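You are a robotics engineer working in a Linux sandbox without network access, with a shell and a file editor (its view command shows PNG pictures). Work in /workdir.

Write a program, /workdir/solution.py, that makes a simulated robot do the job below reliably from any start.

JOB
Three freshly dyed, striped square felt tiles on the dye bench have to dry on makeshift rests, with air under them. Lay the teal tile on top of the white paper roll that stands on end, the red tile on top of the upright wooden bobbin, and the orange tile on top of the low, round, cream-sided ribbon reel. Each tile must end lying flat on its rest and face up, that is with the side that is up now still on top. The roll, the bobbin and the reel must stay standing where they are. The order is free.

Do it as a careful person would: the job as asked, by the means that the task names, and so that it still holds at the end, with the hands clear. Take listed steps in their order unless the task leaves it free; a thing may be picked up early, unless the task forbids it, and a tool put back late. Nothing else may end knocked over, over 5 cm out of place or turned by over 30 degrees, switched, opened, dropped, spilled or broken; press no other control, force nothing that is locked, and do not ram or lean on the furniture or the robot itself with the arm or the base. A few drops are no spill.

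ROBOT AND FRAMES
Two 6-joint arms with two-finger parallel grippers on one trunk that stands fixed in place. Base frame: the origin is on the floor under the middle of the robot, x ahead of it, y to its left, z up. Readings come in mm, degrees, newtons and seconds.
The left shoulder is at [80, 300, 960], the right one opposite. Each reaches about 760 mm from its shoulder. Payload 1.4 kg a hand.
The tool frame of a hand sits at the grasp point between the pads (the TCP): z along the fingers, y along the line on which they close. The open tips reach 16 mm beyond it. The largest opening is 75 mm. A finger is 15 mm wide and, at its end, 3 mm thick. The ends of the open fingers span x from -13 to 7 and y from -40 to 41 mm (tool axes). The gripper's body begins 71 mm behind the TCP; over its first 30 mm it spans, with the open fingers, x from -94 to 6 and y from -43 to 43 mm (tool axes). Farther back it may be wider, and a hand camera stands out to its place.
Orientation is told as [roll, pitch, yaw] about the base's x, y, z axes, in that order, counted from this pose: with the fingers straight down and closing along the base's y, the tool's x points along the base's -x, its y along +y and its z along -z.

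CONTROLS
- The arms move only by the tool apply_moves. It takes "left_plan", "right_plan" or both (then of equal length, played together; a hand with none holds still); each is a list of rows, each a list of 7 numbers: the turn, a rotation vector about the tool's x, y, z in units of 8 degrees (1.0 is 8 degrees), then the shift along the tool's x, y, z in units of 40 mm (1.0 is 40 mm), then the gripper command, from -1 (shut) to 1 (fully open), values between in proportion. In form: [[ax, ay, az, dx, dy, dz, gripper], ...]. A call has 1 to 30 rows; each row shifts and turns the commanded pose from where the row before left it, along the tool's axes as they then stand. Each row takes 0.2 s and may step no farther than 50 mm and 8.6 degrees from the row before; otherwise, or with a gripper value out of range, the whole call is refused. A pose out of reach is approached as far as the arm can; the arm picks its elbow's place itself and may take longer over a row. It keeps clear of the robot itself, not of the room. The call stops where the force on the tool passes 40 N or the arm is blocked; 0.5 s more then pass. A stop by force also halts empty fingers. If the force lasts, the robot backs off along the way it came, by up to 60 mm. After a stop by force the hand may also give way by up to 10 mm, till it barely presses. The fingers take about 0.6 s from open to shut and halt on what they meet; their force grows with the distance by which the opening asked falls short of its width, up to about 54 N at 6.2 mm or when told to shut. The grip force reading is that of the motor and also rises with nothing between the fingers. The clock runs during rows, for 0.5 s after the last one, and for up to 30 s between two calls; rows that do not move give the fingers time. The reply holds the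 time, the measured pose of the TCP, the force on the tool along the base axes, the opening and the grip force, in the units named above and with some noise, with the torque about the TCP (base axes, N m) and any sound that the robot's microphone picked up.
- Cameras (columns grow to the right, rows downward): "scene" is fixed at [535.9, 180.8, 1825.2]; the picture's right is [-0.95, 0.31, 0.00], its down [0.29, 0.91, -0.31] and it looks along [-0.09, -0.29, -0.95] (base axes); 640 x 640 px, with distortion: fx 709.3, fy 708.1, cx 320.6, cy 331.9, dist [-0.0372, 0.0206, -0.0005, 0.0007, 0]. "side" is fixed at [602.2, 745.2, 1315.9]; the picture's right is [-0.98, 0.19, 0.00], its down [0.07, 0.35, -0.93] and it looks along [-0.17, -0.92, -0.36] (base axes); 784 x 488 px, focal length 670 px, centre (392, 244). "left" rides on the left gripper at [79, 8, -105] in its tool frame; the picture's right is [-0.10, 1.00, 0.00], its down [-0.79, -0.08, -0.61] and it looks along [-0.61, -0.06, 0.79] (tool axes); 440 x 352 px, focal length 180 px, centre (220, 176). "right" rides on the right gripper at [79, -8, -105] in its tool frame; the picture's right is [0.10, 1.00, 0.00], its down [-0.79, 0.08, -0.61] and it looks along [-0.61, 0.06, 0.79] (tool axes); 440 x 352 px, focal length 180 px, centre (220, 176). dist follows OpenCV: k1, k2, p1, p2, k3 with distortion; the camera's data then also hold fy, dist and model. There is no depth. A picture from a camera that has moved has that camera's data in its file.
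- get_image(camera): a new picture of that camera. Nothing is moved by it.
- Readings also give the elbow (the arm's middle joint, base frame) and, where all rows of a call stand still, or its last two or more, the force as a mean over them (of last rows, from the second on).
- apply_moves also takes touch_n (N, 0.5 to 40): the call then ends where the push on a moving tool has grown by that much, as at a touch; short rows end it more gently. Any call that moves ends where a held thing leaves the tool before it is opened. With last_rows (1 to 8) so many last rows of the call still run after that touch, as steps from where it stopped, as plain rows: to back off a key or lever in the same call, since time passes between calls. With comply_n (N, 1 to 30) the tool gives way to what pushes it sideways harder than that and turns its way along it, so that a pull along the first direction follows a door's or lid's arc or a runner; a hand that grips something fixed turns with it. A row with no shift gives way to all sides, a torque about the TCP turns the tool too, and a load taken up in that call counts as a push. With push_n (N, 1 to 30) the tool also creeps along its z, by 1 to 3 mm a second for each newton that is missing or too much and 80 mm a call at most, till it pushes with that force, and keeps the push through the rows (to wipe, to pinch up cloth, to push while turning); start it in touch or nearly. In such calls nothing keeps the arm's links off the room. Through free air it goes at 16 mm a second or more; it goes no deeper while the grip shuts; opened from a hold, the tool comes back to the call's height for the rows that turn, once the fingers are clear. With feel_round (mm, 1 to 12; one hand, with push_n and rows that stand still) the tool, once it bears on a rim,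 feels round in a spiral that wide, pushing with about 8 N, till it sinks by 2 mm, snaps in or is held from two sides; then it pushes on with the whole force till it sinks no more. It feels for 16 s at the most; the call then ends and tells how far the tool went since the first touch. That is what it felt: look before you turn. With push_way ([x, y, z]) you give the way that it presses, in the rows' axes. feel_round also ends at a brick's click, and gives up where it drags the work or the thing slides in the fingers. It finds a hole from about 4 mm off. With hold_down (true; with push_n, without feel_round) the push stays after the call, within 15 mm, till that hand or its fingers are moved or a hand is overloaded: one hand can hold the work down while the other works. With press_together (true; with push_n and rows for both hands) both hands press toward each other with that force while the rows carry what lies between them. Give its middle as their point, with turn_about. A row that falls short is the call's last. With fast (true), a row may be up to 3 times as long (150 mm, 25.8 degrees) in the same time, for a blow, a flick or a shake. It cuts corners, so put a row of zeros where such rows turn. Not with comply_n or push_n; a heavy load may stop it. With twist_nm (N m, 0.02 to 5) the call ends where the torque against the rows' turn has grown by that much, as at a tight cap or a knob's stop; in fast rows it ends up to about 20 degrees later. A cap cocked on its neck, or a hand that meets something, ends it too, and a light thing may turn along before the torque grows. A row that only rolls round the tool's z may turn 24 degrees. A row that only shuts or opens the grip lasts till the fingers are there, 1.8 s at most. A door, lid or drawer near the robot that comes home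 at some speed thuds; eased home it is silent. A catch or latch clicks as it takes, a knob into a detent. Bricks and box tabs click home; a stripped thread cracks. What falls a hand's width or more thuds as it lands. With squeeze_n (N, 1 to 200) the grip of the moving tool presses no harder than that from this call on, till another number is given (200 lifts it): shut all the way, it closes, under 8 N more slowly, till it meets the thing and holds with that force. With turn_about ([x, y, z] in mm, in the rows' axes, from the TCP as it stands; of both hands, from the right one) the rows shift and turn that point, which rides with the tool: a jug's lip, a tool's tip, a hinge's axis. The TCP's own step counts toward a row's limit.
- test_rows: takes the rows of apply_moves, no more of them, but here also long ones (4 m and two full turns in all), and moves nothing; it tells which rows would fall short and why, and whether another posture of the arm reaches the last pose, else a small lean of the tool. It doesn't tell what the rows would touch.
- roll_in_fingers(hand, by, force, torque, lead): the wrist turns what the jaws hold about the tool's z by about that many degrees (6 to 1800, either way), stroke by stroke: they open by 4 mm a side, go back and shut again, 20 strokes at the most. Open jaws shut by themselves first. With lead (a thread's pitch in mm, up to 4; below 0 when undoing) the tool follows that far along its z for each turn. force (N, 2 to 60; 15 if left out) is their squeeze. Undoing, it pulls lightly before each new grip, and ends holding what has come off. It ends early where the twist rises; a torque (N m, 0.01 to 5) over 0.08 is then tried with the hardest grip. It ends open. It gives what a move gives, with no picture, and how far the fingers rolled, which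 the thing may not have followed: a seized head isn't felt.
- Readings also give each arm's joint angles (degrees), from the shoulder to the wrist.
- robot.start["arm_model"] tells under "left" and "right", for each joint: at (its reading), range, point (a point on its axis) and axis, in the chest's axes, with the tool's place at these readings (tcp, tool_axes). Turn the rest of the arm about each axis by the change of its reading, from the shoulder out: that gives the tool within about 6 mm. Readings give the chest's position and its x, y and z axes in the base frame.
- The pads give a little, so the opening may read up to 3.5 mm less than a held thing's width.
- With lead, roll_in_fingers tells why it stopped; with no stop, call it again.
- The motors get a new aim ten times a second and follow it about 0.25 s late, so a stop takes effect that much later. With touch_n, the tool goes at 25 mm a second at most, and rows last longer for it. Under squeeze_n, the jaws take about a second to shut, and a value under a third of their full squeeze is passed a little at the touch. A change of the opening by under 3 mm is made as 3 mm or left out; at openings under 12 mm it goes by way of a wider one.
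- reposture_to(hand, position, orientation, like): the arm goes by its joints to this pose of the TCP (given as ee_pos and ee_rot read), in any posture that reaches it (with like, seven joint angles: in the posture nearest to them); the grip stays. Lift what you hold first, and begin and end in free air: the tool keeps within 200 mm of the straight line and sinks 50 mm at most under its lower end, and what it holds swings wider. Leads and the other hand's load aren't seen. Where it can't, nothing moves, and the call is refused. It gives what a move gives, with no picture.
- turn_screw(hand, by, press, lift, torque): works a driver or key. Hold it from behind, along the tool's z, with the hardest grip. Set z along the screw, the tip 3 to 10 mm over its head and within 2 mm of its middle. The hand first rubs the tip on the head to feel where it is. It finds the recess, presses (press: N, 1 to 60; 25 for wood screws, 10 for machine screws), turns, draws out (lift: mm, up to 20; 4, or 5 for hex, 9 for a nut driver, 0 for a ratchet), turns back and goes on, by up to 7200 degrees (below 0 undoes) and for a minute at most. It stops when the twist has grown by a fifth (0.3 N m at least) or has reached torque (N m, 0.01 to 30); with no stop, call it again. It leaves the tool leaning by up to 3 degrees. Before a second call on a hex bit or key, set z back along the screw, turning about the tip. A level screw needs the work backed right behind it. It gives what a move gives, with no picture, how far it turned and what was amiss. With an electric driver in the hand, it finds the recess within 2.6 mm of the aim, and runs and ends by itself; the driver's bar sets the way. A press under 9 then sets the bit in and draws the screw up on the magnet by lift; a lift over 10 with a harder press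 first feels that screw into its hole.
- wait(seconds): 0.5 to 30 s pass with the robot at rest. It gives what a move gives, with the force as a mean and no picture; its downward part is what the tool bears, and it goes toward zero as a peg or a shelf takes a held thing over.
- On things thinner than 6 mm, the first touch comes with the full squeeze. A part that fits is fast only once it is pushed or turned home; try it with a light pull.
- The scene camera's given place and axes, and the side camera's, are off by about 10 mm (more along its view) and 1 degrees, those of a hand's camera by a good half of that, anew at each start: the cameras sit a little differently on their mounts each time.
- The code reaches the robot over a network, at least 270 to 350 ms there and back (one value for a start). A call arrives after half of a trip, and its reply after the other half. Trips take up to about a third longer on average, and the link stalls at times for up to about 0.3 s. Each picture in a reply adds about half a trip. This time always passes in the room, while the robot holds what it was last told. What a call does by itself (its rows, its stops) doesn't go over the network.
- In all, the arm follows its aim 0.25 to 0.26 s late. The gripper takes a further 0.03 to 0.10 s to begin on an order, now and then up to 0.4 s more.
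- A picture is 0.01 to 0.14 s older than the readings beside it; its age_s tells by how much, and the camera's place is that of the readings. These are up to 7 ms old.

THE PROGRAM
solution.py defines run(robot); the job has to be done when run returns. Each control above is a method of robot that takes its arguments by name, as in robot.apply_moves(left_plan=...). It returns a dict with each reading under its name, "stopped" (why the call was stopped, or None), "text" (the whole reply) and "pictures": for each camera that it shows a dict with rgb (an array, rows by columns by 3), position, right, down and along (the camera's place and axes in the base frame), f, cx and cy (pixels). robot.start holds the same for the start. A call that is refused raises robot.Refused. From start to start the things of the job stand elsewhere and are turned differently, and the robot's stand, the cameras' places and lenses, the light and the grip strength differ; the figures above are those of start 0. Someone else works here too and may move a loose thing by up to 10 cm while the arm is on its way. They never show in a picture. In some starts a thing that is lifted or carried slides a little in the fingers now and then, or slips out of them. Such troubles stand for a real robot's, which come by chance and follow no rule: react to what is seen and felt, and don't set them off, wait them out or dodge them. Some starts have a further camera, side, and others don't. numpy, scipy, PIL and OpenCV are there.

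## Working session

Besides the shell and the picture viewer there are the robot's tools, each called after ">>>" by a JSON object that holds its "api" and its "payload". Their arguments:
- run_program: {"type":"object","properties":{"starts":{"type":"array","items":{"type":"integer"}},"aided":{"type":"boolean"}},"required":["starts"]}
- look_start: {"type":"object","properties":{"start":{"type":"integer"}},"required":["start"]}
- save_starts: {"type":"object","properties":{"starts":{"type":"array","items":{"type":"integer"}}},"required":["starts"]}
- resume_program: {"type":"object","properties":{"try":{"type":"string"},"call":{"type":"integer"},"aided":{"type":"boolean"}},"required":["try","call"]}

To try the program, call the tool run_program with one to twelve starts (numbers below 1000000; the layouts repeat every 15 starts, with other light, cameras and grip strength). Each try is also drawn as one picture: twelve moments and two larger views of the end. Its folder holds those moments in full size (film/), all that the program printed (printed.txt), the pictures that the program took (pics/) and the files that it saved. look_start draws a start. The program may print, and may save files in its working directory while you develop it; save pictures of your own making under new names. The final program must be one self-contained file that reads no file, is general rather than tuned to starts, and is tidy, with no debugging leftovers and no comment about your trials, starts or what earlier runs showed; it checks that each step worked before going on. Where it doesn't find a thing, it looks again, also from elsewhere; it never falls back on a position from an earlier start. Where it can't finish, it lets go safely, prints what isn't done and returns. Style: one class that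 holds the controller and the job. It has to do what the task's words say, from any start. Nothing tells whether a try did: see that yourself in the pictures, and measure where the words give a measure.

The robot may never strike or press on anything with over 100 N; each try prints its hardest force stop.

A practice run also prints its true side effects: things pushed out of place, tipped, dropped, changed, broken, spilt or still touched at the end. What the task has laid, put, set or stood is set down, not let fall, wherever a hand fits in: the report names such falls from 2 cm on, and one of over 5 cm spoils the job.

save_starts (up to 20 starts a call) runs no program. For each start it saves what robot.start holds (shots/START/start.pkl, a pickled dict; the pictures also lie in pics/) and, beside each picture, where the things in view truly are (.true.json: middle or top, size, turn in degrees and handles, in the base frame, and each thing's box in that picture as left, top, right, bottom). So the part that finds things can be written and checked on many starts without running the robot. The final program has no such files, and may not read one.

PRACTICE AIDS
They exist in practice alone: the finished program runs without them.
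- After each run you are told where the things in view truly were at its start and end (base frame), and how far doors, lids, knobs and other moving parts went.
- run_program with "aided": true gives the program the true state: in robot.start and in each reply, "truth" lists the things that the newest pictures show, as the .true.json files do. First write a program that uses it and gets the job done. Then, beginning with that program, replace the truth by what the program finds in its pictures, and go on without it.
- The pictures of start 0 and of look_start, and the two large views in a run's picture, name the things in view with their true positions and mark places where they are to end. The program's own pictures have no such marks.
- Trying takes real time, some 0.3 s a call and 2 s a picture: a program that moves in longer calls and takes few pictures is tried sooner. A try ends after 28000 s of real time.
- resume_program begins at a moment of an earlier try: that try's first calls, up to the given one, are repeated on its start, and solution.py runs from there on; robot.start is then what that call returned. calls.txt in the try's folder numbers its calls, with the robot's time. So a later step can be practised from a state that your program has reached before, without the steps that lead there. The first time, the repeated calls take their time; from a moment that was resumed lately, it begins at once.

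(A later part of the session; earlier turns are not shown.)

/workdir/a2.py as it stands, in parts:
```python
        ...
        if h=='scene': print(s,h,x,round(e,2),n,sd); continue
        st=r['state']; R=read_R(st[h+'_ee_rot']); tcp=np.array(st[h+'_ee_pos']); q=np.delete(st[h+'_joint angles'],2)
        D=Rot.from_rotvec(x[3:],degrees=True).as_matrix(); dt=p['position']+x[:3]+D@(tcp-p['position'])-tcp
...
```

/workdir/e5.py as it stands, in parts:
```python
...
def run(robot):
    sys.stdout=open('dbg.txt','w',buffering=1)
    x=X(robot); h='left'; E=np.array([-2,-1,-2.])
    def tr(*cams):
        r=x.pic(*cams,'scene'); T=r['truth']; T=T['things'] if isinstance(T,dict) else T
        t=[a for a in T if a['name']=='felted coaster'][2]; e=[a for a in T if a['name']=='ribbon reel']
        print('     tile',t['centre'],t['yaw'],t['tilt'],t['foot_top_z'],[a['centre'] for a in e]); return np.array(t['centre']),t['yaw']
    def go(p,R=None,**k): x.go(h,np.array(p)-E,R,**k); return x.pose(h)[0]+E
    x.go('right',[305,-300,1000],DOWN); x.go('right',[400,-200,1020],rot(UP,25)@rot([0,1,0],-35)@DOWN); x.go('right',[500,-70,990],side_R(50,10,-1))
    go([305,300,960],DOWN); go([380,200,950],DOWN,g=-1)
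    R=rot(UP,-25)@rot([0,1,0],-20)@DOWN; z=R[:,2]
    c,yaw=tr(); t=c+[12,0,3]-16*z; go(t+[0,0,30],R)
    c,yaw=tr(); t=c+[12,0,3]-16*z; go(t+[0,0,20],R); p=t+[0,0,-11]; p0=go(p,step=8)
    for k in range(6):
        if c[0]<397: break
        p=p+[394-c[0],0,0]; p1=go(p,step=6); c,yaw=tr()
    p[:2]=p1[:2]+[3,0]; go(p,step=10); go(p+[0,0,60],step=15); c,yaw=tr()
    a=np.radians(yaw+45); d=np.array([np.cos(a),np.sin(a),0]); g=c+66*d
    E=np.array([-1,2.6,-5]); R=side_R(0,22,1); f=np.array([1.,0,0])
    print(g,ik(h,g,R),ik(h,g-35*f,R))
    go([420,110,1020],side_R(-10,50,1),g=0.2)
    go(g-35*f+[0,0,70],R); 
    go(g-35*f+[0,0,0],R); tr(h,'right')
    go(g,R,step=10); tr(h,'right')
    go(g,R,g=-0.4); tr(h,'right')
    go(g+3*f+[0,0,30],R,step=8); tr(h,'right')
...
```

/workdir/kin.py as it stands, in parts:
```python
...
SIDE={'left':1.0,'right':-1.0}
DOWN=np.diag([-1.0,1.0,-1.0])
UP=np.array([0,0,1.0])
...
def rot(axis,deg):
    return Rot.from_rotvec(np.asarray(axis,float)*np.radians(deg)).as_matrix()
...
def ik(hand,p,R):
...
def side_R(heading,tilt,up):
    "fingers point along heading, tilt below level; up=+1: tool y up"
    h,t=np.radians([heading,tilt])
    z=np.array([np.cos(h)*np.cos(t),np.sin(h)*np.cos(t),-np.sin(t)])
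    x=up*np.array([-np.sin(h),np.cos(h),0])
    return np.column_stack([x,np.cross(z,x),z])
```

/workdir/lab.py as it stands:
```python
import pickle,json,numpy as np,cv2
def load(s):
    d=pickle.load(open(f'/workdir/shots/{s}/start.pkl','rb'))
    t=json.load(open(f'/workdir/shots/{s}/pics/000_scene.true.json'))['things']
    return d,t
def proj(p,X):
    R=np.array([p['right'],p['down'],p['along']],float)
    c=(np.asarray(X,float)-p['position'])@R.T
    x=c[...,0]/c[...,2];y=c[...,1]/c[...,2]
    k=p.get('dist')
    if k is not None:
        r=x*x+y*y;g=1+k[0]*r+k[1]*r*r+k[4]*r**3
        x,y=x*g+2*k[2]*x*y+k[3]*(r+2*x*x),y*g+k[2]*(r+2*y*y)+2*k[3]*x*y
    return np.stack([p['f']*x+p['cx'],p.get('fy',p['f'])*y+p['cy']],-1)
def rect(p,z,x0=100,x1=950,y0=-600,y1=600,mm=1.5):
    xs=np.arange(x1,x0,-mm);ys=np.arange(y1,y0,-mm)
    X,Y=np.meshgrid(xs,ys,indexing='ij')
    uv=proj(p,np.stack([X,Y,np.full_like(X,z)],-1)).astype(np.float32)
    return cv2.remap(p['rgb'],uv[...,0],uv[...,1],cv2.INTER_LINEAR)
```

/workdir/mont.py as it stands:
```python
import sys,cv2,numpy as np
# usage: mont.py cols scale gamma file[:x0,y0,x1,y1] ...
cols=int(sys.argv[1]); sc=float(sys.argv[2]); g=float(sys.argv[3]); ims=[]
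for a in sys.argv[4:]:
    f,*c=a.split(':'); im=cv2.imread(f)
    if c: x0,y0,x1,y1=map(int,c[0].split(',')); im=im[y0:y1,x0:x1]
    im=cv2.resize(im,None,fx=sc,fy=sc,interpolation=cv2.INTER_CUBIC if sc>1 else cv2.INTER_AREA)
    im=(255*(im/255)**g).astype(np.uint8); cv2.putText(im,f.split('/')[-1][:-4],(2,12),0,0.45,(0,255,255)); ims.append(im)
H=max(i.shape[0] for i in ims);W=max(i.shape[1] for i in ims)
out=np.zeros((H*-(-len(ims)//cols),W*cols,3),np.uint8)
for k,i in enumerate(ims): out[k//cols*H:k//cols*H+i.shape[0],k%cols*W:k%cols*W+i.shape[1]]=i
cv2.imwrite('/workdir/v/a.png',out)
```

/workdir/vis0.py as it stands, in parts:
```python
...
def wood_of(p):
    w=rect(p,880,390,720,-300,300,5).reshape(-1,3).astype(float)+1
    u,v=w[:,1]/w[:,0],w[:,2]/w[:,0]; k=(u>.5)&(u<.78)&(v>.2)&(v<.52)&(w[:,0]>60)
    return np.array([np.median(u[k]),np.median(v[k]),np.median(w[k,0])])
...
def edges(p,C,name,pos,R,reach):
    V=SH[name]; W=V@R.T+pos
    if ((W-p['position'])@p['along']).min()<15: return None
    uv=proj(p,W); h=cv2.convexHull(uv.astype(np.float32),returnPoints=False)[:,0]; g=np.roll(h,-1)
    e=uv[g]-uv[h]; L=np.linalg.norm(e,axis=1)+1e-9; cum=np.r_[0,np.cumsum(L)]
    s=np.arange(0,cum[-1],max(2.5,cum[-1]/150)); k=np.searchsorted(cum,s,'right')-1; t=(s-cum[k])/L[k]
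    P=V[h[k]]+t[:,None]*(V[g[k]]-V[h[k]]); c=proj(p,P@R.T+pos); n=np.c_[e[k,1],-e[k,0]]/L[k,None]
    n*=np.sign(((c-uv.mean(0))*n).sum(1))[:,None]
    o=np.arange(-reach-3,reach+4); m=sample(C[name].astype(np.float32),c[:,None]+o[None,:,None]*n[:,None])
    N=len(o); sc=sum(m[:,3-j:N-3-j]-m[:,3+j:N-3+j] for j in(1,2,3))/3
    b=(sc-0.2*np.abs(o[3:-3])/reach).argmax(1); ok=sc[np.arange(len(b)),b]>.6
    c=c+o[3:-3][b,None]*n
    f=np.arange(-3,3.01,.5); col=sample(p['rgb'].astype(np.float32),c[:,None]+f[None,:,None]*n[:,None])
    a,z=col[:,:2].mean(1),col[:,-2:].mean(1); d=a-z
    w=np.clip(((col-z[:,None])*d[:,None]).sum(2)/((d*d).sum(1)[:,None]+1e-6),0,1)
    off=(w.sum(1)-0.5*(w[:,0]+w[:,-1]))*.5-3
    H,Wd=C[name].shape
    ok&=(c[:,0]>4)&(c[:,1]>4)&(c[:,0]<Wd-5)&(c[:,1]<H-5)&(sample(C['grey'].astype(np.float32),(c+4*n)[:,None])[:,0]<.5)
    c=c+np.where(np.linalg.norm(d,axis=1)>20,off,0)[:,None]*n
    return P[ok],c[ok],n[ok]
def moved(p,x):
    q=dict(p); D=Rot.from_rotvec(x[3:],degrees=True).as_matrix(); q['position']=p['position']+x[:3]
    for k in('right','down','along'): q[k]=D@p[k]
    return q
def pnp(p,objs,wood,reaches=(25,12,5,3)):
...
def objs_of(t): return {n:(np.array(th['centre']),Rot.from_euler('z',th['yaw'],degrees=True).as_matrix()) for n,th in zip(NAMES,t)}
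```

View /workdir/v/a.png

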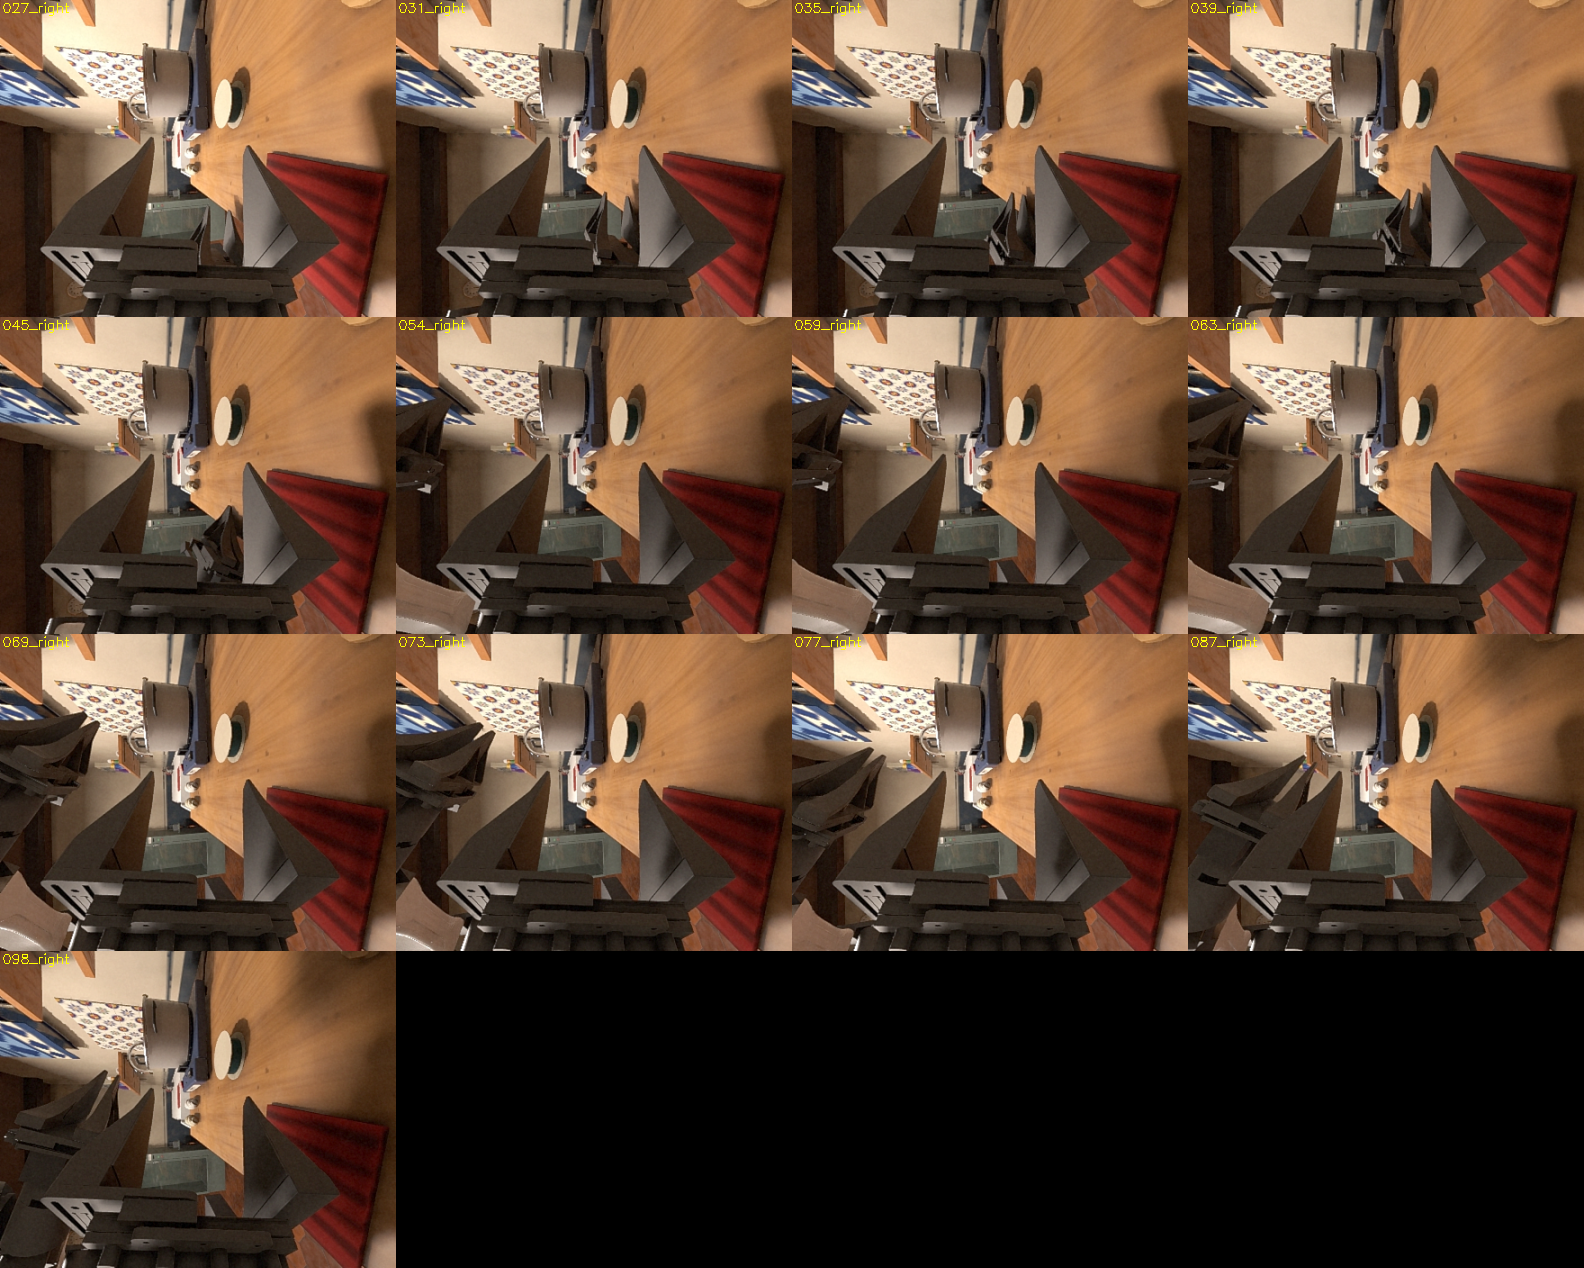

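```bash
cd /workdir; python3 - <<'EOF'
s=open('e5.py').read()
a=s.index("    c,yaw=tr(); t=c+[12"); b=s.index("    a=np.radians(yaw+45)")
s=s[:a]+'''    show=x.show; x.show=lambda *a:None
    for goal,step,depth in ((500,6,11),(430,3,11),(500,20,11),(430,20,11),(500,12,7),(430,12,7),(500,12,17),(430,12,17),(394,12,11),(394,12,11)):
        c,yaw=tr(q=1)
        if goal<400 and c[0]<398: break
        o=np.array([35 if goal<c[0] else -10,0,3]); t=c+o-16*z; go(t+[0,0,30],R)
        c,yaw=tr(q=1); c0=c; t=c+o-16*z; go(t+[0,0,20],R); p=t+[0,0,-depth]; p0=go(p,step=8)
        for k in range(4 if goal<400 else 1):
            if goal<400 and (c[0]<397 or p[0]+goal-c[0]<380): break
            p=p+[goal-c[0],116-c[1],0]; p1=go(p,step=step); c,yaw=tr(q=1)
        p[:2]=p1[:2]; go(p,step=10); go(p+[0,0,50],step=15); c2,yaw=tr(q=1)
        print(goal,step,depth,'hand',(p1-p0).round(),'tile',c-c0,c2-c0,c2,yaw)
    c=c2; x.show=show
    if not 385<c[0]<400: return
'''+s[b:]
s=s.replace("def tr(*cams):","def tr(*cams,q=0):").replace("print('     tile'","assert t['centre'][2]>870; q or print('     tile'")
s=s.replace("[500,-70,990],side_R(50,10,-1)","[500,-70,990],side_R(30,10,-1)")
open('e5.py','w').write(s)
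EOF
cat kin.py explib.py e5.py > solution.py
```

```text
(no output)
```

>>> {"api": "run_program", "payload": {"starts": [0], "aided": true}}

```text
start 0: the program ran to its end; ended at 187 s after 181 calls; force stops 0; side effects: none; picture: runs/010_start0/film.png
truly, at the start (base frame, mm): felted coaster middle [450.0, -217.0, 883.0], turned -99.0 degrees; spare till roll middle [693.0, -109.0, 905.0], turned 25.0 degrees; felted coaster middle [437.0, -53.0, 883.0], turned -100.0 degrees; wooden bobbin middle [613.0, -121.0, 915.0], turned -160.0 degrees; felted coaster middle [443.0, 116.0, 883.0], turned 133.0 degrees; ribbon reel middle [594.0, 90.0, 893.0], turned -145.0 degrees; wool skein middle [460.0, 450.0, 900.0], turned 90.0 degrees; wool skein middle [525.0, 450.0, 900.0], turned 90.0 degrees; sponge middle [470.0, -550.0, 896.0]; indigo vat start key middle [606.0, 275.0, 929.0], slid to -0.0 (shut 0.0, open 6.0); dye bench undyed drawer middle [580.0, 300.0, 743.0], slid to 0.0 (shut 0.0, open 328.0); indigo vat power switch middle [605.0, 470.0, 929.0], turned to -12.0 degrees (shut -12.0, open 12.0); drying cabinet door middle [587.0, -425.0, 1093.0], turned to 0.0 degrees (shut 0.0, open 105.0); dye bench indigo drawer middle [580.0, 300.0, 618.0], slid to 0.0 (shut 0.0, open 328.0); indigo vat middle [720.0, 370.0, 965.0], turned -90.0 degrees
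truly, at the end (base frame, mm): felted coaster middle [450.0, -217.0, 883.0], turned -99.0 degrees; spare till roll middle [693.0, -109.0, 905.0], turned 25.0 degrees; felted coaster middle [449.0, -64.0, 883.0], turned -100.0 degrees; wooden bobbin middle [613.0, -121.0, 915.0], turned -160.0 degrees; felted coaster middle [598.0, 89.0, 909.0], turned 130.0 degrees; ribbon reel middle [594.0, 90.0, 893.0], turned -145.0 degrees; indigo vat start key middle [606.0, 275.0, 929.0], slid to -0.0 (shut 0.0, open 6.0); mordant cup middle [790.0, -70.0, 925.0], turned 90.0 degrees; white dye cup middle [820.0, -190.0, 918.0], turned 90.0 degrees; wool skein middle [460.0, 450.0, 900.0], turned 90.0 degrees; wool skein middle [525.0, 450.0, 900.0], turned 90.0 degrees; drying cabinet door middle [587.0, -425.0, 1093.0], turned to 0.0 degrees (shut 0.0, open 105.0); indigo vat middle [720.0, 370.0, 965.0], turned -90.0 degrees; measuring jug middle [860.0, 50.0, 952.0], turned 180.0 degrees; indigo vat lid middle [749.0, 370.0, 1057.0], turned to -0.0 degrees (shut 0.0, open 95.0); teaspoon middle [920.0, -150.0, 887.0], turned 90.0 degrees
truly, parts that move: indigo vat start key slides from 0 (shut) to 6 (open) mm: -0 at the start, -0 to -0 on the way, -0 at the end; dye bench undyed drawer slides from 0 (shut) to 328 (open) mm: 0 at the start, 0 to 0 on the way, 0 at the end; indigo vat power switch turns from -12 (shut) to 12 (open) degrees: -12 at the start, -12 to -12 on the way, -12 at the end; drying cabinet door turns from 0 (shut) to 105 (open) degrees: 0 at the start, 0 to 0 on the way, 0 at the end; dye bench indigo drawer slides from 0 (shut) to 328 (open) mm: 0 at the start, 0 to 0 on the way, 0 at the end; indigo vat lid turns from 0 (shut) to 95 (open) degrees: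 -0 at the start, -0 to -0 on the way, -0 at the end
```

```bash
cd /workdir; d=$(ls -dt runs/*|head -1); echo $d; cat $d/dbg.txt | sed 's/stop None \[\]//; s/ . t [0-9.]* cmd//; s/\.0\([],]\)/\1/g; s/  */ /g' | tail -n +6; cd $d/pics; python3 /workdir/mont.py 4 0.8 0.8 $(ls *_left.png | tail -n +2)
```

```text
runs/010_start0
500 6 11 hand [ 4. -23. -0.] tile [ 6. -14. 0.] [ 6. -15. 0.] [503. 135. 883.] 134.0
430 3 11 hand [-53. -16. 0.] tile [-42. -11. 0.] [-43. -11. 0.] [460. 124. 883.] 134.0
500 20 11 hand [31. -9. -0.] tile [15. -6. 0.] [15. -6. 0.] [475. 118. 883.] 134.0
430 20 11 hand [-26. -4. -0.] tile [-11. 0. 0.] [-12. 1. 0.] [463. 119. 883.] 133.0
500 12 7 hand [32. -6. -0.] tile [ 8. -3. 0.] [ 8. -3. 0.] [471. 116. 883.] 134.0
430 12 7 hand [-26. -1. 0.] tile [-11. 1. 0.] [-11. 1. 0.] [460. 117. 883.] 134.0
500 12 17 hand [25. -2. 0.] tile [18. -4. 0.] [19. -5. 0.] [479. 112. 883.] 133.0
430 12 17 hand [-23. 1. 1.] tile [-14. 3. 0.] [-16. 4. 0.] [463. 116. 883.] 134.0
394 12 11 hand [-50. -2. -0.] tile [-23. 0. 0.] [-25. 1. 0.] [438. 117. 883.] 133.0
394 12 11 hand [-66. -4. 0.] tile [-39. -1. 0.] [-40. -1. 0.] [398. 116. 883.] 133.0
[332.04020542 118.30336678 883. ] [ 62.44677999 13.33711558 152.52861333 -34.73067308 145.28793001
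 -54.32227713] [ 69.8633878 10.0720955 153.64368093 -24.14918639 150.51787065
 -44.38679442]
 [ 421. 107.4 1025. ] err [ 2. 1.6 -2.7] [0.2 0.6 0.2] F [3, -1.2, 1.9] w 44.7 0.1 
 [298. 115.7 958. ] err [ 2. -0.4 1.3] [-0.4 0.1 -0. ] F [-0.8, 1.2, 2.7] w 44.7 0.2 
 [298. 115.7 888. ] err [ 2.6 -0.9 2.2] [-0.7 -0. 0.1] F [-1.7, -0.3, 4.5] w 44.7 0.1 
 tile [398, 116, 883] 133.0 0 [880, 886] [[594, 90, 893]]
 [333. 115.7 888. ] err [-0.7 2.6 0.8] [ 0.2 -0.1 0.2] F [-2.6, 2.6, 2.3] w 44.7 0.1 
 tile [398, 116, 883] 133.0 0 [880, 886] [[594, 90, 893]]
 [333. 115.7 888. ] err [-0.1 2.3 -0.3] [0.4 0. 0.2] F [-2, 1.5, 2.4] w 22.6 0.5 
 tile [399, 116, 884] 133.0 1 [880, 887] [[594, 90, 893]]
 [336. 115.7 918. ] err [-0.1 2.5 -3.9] [0.7 0.1 0.2] F [0.9, -0.1, -4.5] w 22.6 0.1 
 tile [401, 116, 897] 132.0 11 [880, 913] [[594, 90, 893]]
 [343. 115.7 948. ] err [-0.6 2. -3.9] [0.5 0.1 0.3] F [-1.1, 0.7, -4.3] w 22.6 0.1 
 tile [406, 116, 911] 131.0 22 [880, 943] [[594, 90, 893]]
 [343. 115.7 948. ] err [-0.5 2.2 -3.9] [0.7 0.4 0.2] F [-0.6, 0.1, -0.8] w 3.4 53.8 
 tile [410, 116, 920] 131.0 21 [890, 950] [[594, 90, 893]]
 [373. 115.7 978. ] err [-1.3 1.7 -6. ] [0.6 0.6 0.3] F [-0.6, -1.6, -3.4] w 3.4 54.0 
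 tile [438, 116, 947] 131.0 21 [916, 978] [[594, 90, 893]]
[ 66.3 -1.4 -25. ]
 [527.7 91.4 976. ] err [-1.6 1.5 1.7] [-0.3 -0.1 0.3] F [-4.9, 4.2, -0.2] w 3.4 54.3 
 tile [591, 89, 951] 131.0 21 [920, 982] [[594, 90, 893]]
 [530.7 92.4 951. ] err [ 0.5 -0.7 3.5] [-0.2 0.1 0.3] F [-0.2, -0.8, 2] w 3.4 53.8 
 tile [597, 88, 927] 131.0 22 [896, 959] [[594, 90, 893]]
 [530.7 92.4 951. ] err [ 1.3 -0.6 4.3] [-0. -0.3 -0.1] F [-0.9, -0.8, 1.5] w 14.6 0.0 
 tile [597, 87, 924] 130.0 22 [893, 956] [[594, 90, 893]]
 [530.7 92.4 936. ] err [ 1.2 -0.7 5.9] [-0.1 -0.3 -0.1] F [-1.1, -0.5, 2.8] w 14.6 0.0 
 tile [599, 87, 919] 131.0 15 [896, 942] [[594, 90, 893]]
 [530.7 92.4 921. ] err [ 2.7 -1.3 10.6] [-0.9 -1.2 -0.1] F [0.7, -1.3, 2.1] w 14.6 0.1 
 tile [599, 87, 915] 132.0 10 [899, 932] [[594, 90, 893]]
 [515.7 92.4 921. ] err [ 2.6 1.3 -7.2] [ 0.7 1. -0.3] F [3.6, -2.3, -1.4] w 14.6 0.0 
 tile [598, 89, 909] 130.0 0 [906, 912] [[594, 90, 893]]
 [480.7 92.4 921. ] err [ 2.9 1.4 -6.1] [ 0.8 1. -0.3] F [3.4, -3, -2.1] w 14.6 0.0 
 tile [598, 89, 909] 130.0 0 [906, 912] [[594, 90, 893]]
 [480.7 92.4 913. ] err [3.3 0.2 3.7] [-0.2 -0.1 -0.3] F [1, -0.1, 1.6] w 14.6 0.0 
 [480.7 92.4 905. ] err [ 3.2 -0.2 3.8] [-0.2 0. -0.3] F [0.1, -0.3, 3.7] w 14.6 0.0 
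 [480.7 92.4 897. ] err [3.2 0.2 4.6] [-0.2 -0.1 -0.3] F [1.1, 0.8, 3.1] w 14.6 0.0 
 [480.7 92.4 889. ] err [ 5.2 -2. 10.2] [-1.2 -1.1 -0.3] F [0.4, 0.7, 3.8] w 14.6 0.0 
 [480.7 92.4 881. ] err [ 7.2 -3.6 17.6] [-2.5 -2.4 -0. ] F [-0.8, 2.1, 5.2] w 14.6 0.1 
 [480.7 92.4 873. ] err [ 9.2 -5.2 24.8] [-3.7 -3.7 0.1] F [-1.5, 2.2, 6.6] w 14.6 0.1 
 tile [598, 89, 909] 130.0 0 [906, 912] [[594, 90, 893]]
 [480.7 92.4 951. ] err [ 3.3 1.4 -5.8] [0.4 0.7 0.1] F [3.3, -0.6, -3.9] w 14.6 0.0 
 [480.7 92.4 923. ] err [3.3 0.7 3.6] [-0.5 -0.2 0.1] F [0.8, -0.4, 2.8] w 14.6 0.1 
 [480.7 92.4 915. ] err [3.4 0.8 2.9] [-0.4 -0.1 0.1] F [-0.1, 0.9, 2.8] w 14.6 0.0 
 [480.7 92.4 907. ] err [3.5 0. 8.6] [-1.3 -1. 0.1] F [-1.1, 1.7, 5.2] w 14.6 0.1 
 [480.7 92.4 899. ] err [ 4.2 -0.3 15.9] [-2.5 -2.2 0.2] F [-1.9, 2.9, 5.8] w 14.6 0.0 
 [480.7 92.4 891. ] err [ 5.9 -1.4 22.9] [-3.9 -3.6 0.3] F [-2.6, 3, 7.4] w 14.6 0.1 
 [480.7 92.4 883. ] err [ 7.3 -2.5 29.9] [-5.5 -5. 0.4] F [-3.1, 3.4, 6.8] w 14.6 0.0 
 tile [598, 89, 909] 130.0 0 [906, 912] [[594, 90, 893]]
 [ 480.7 92.4 1011. ] err [ 0.9 0.9 -6. ] [0.8 0.3 0.1] F [-0.6, 0.4, -2.8] w 14.6 0.0 
```

View /workdir/v/a.png

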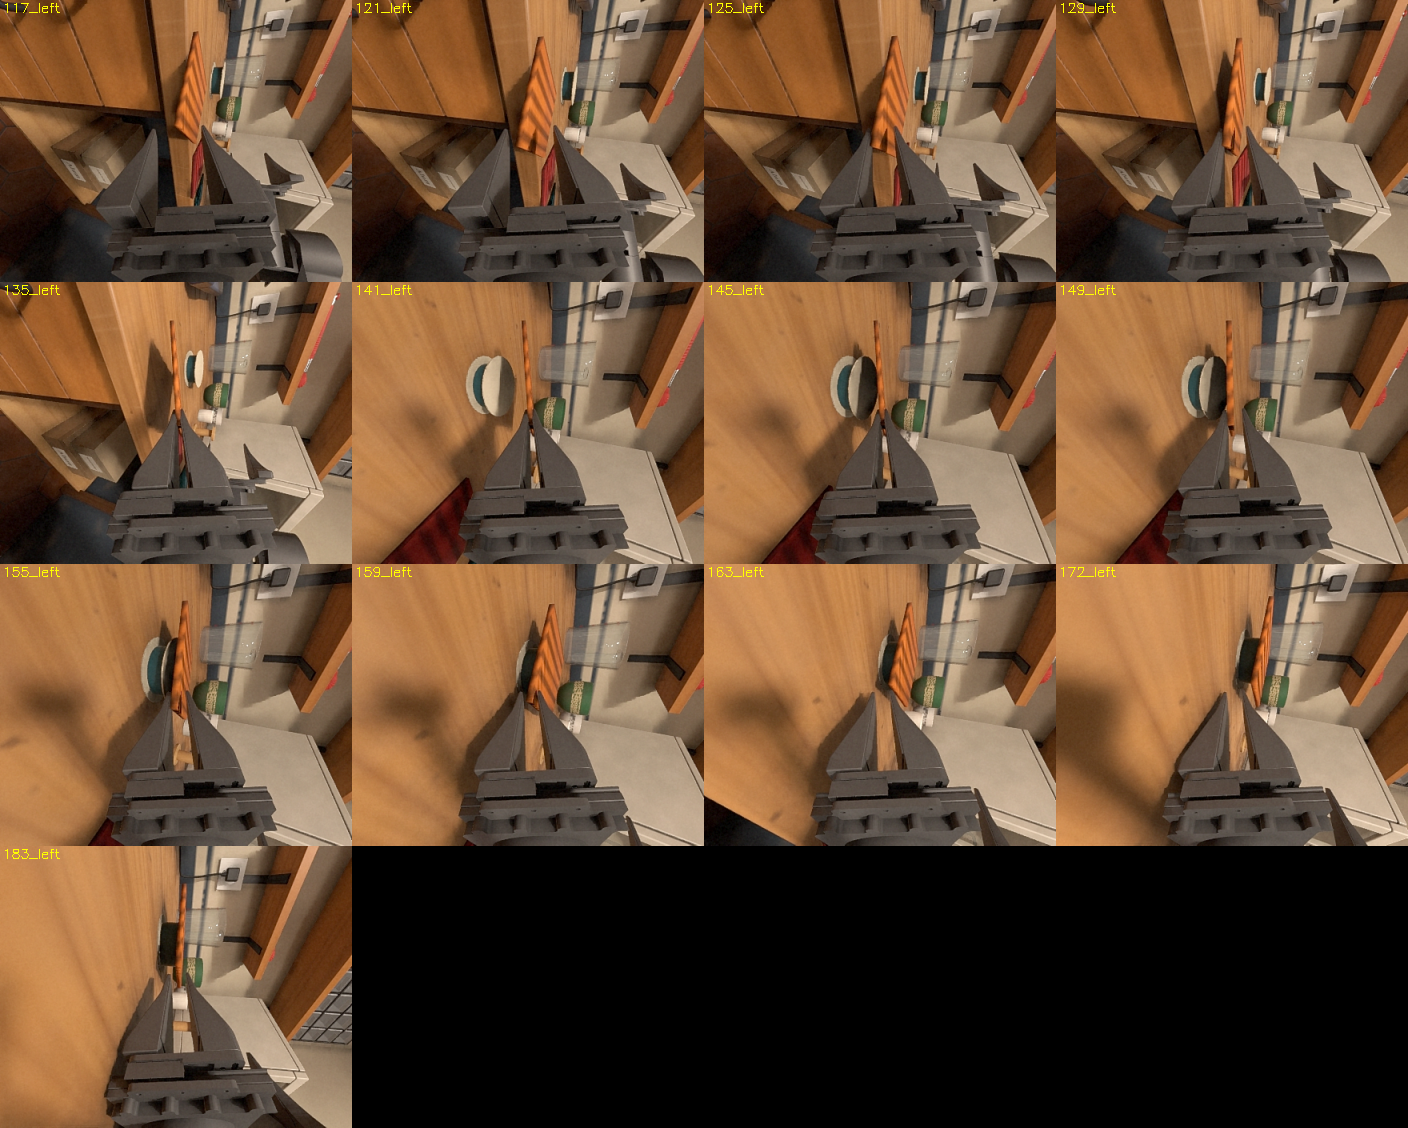

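```bash
cd /workdir; cat > a4.py <<'EOF'
from vis0 import *; from kin import *
np.set_printoptions(suppress=True,linewidth=200,precision=2,floatmode='fixed')
for st in (0,7,20):
  log=pickle.load(open(f'runs/005_start{st}/log.pkl','rb'))
  for h in ('right','left'):
    s=SIDE[h]
    def T(yaw,lean): return rot(UP,-s*yaw)@rot([0,1,0],-lean)@DOWN
    def H(hd,t,up): return side_R(-s*hd,t,-s*up)
    poses=[([380,200,1000],T(10,0)),([450,80,1080],T(20,35)),([450,0,1020],T(20,55)),
          ([450,0,1020],H(35,30,1)),([360,60,980],H(45,20,1)),([350,-20,1000],H(55,15,1)),([480,20,1020],H(35,10,1)),([450,0,1020],T(20,55)),([450,0,1020],H(35,30,-1)),([340,60,990],H(15,22,-1)),([400,120,1050],T(20,40))]
    L=[r for r in log if r['cam']==h]; E=[];D=[]; prev=None
    for (p,R),r in zip(poses,L):
        p=np.array([p[0],s*p[1],p[2]]); q=ik(h,p,R)
        if prev is not None:
            qb=ik(h,p+(prev[0]-p)*.1,R@Rot.from_rotvec(.1*Rot.from_matrix(R.T@prev[1]).as_rotvec()).as_matrix())
            E.append(np.delete(r['state'][h+'_joint angles'],2)-q); D.append(q-qb)
        prev=(p,R)
    E=np.array(E);D=np.array(D)
    print(st,h[0],'up',np.array([E[D[:,j]>.15,j].mean() for j in range(6)]),'down',np.array([E[D[:,j]<-.15,j].mean() for j in range(6)]),'sd',np.array([E[D[:,j]>.15,j].std() for j in range(6)]))
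rows=[];PN={}
for s in range(55):
    d,t=load(s); p=d['pictures']['scene']; O=objs_of(t)
    B=np.array([[(b[0]+b[2])/2,(b[1]+b[3])/2] for b in [th['box'] for th in t[:6]]]); P=np.array([th['centre'] for th in t[:6]])
    x=least_squares(lambda x:np.r_[(proj(moved(p,x),P)-B).ravel(),x/[8,8,12,1,1,1]],np.zeros(6)).x
    q=moved(p,x); x2=pnp(q,O,wood_of(q),(4,2))[0]; q=moved(q,x2); PN[s]=x+x2
    e=[th for th in t if th['name']=='sponge'][0]['centre'][0]-90
    im=rect(q,880,e-30,e+30,-400,400,1.)[:,:,::-1].copy(); im[30,::12]=(255,255,0); cv2.putText(im,'%d %d'%(s,p['position'][0]-e),(0,12),0,.45,(0,255,255)); rows.append((p['position'][0]-e,im))
pickle.dump(PN,open('scene_true.pkl','wb')); print(np.std(list(PN.values()),axis=0),np.mean(list(PN.values()),axis=0),abs(np.array(list(PN.values()))).max(0))
rows.sort(key=lambda r:r[0]); A=np.vstack([r[1] for r in rows[::6]])
f=[]
for st,n in((0,'004_right'),(7,'004_right'),(20,'004_right')):
    f.append(cv2.resize(cv2.imread(f'runs/005_start{st}/pics/{n}.png')[138:188,140:300],None,fx=4,fy=4,interpolation=cv2.INTER_CUBIC))
cv2.imwrite('v/a.png',np.hstack([A,np.vstack(f)]))
EOF
python3 a4.py 2>&1 | grep -v Warn
```

```text
0 r up [-0.21 -0.46 -0.39 -0.39 -0.38 -0.25] down [0.31 0.58 0.45 0.46 0.38 0.23] sd [0.10 0.15 0.20 0.21 0.17 0.11]
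0 l up [-0.19 -0.46 -0.47 -0.44 -0.36 -0.20] down [0.27 0.56 0.31 0.55 0.28 0.31] sd [0.08 0.16 0.13 0.16 0.08 0.14]
7 r up [-0.11 -0.46 -0.63 -0.39 -0.34 -0.42] down [0.13 0.76 0.65 0.18 0.38 0.26] sd [0.19 0.10 0.38 0.01 0.24 0.08]
7 l up [ 0.01 -0.46 -0.45 -0.34 -0.14 -0.40] down [0.35 0.86 0.61 0.29 0.33 0.43] sd [0.12 0.21 0.25 0.26 0.20 0.19]
20 r up [ 0.01 -0.43 -0.45 -0.24 -0.26 -0.27] down [0.25 0.71 0.41 0.21 0.36 0.41] sd [0.17 0.13 0.20 0.06 0.26 0.12]
20 l up [-0.17 -0.58 -0.61 -0.64 -0.30 -0.35] down [0.25 0.71 0.61 0.46 0.26 0.18] sd [0.15 0.05 0.33 0.36 0.11 0.09]
[ 7.56  5.47 11.68  0.64  0.69  0.49] [ 2.62 -0.09  1.83 -0.10  0.07 -0.13] [20.88 13.23 32.88  1.75  1.58  1.39]
```

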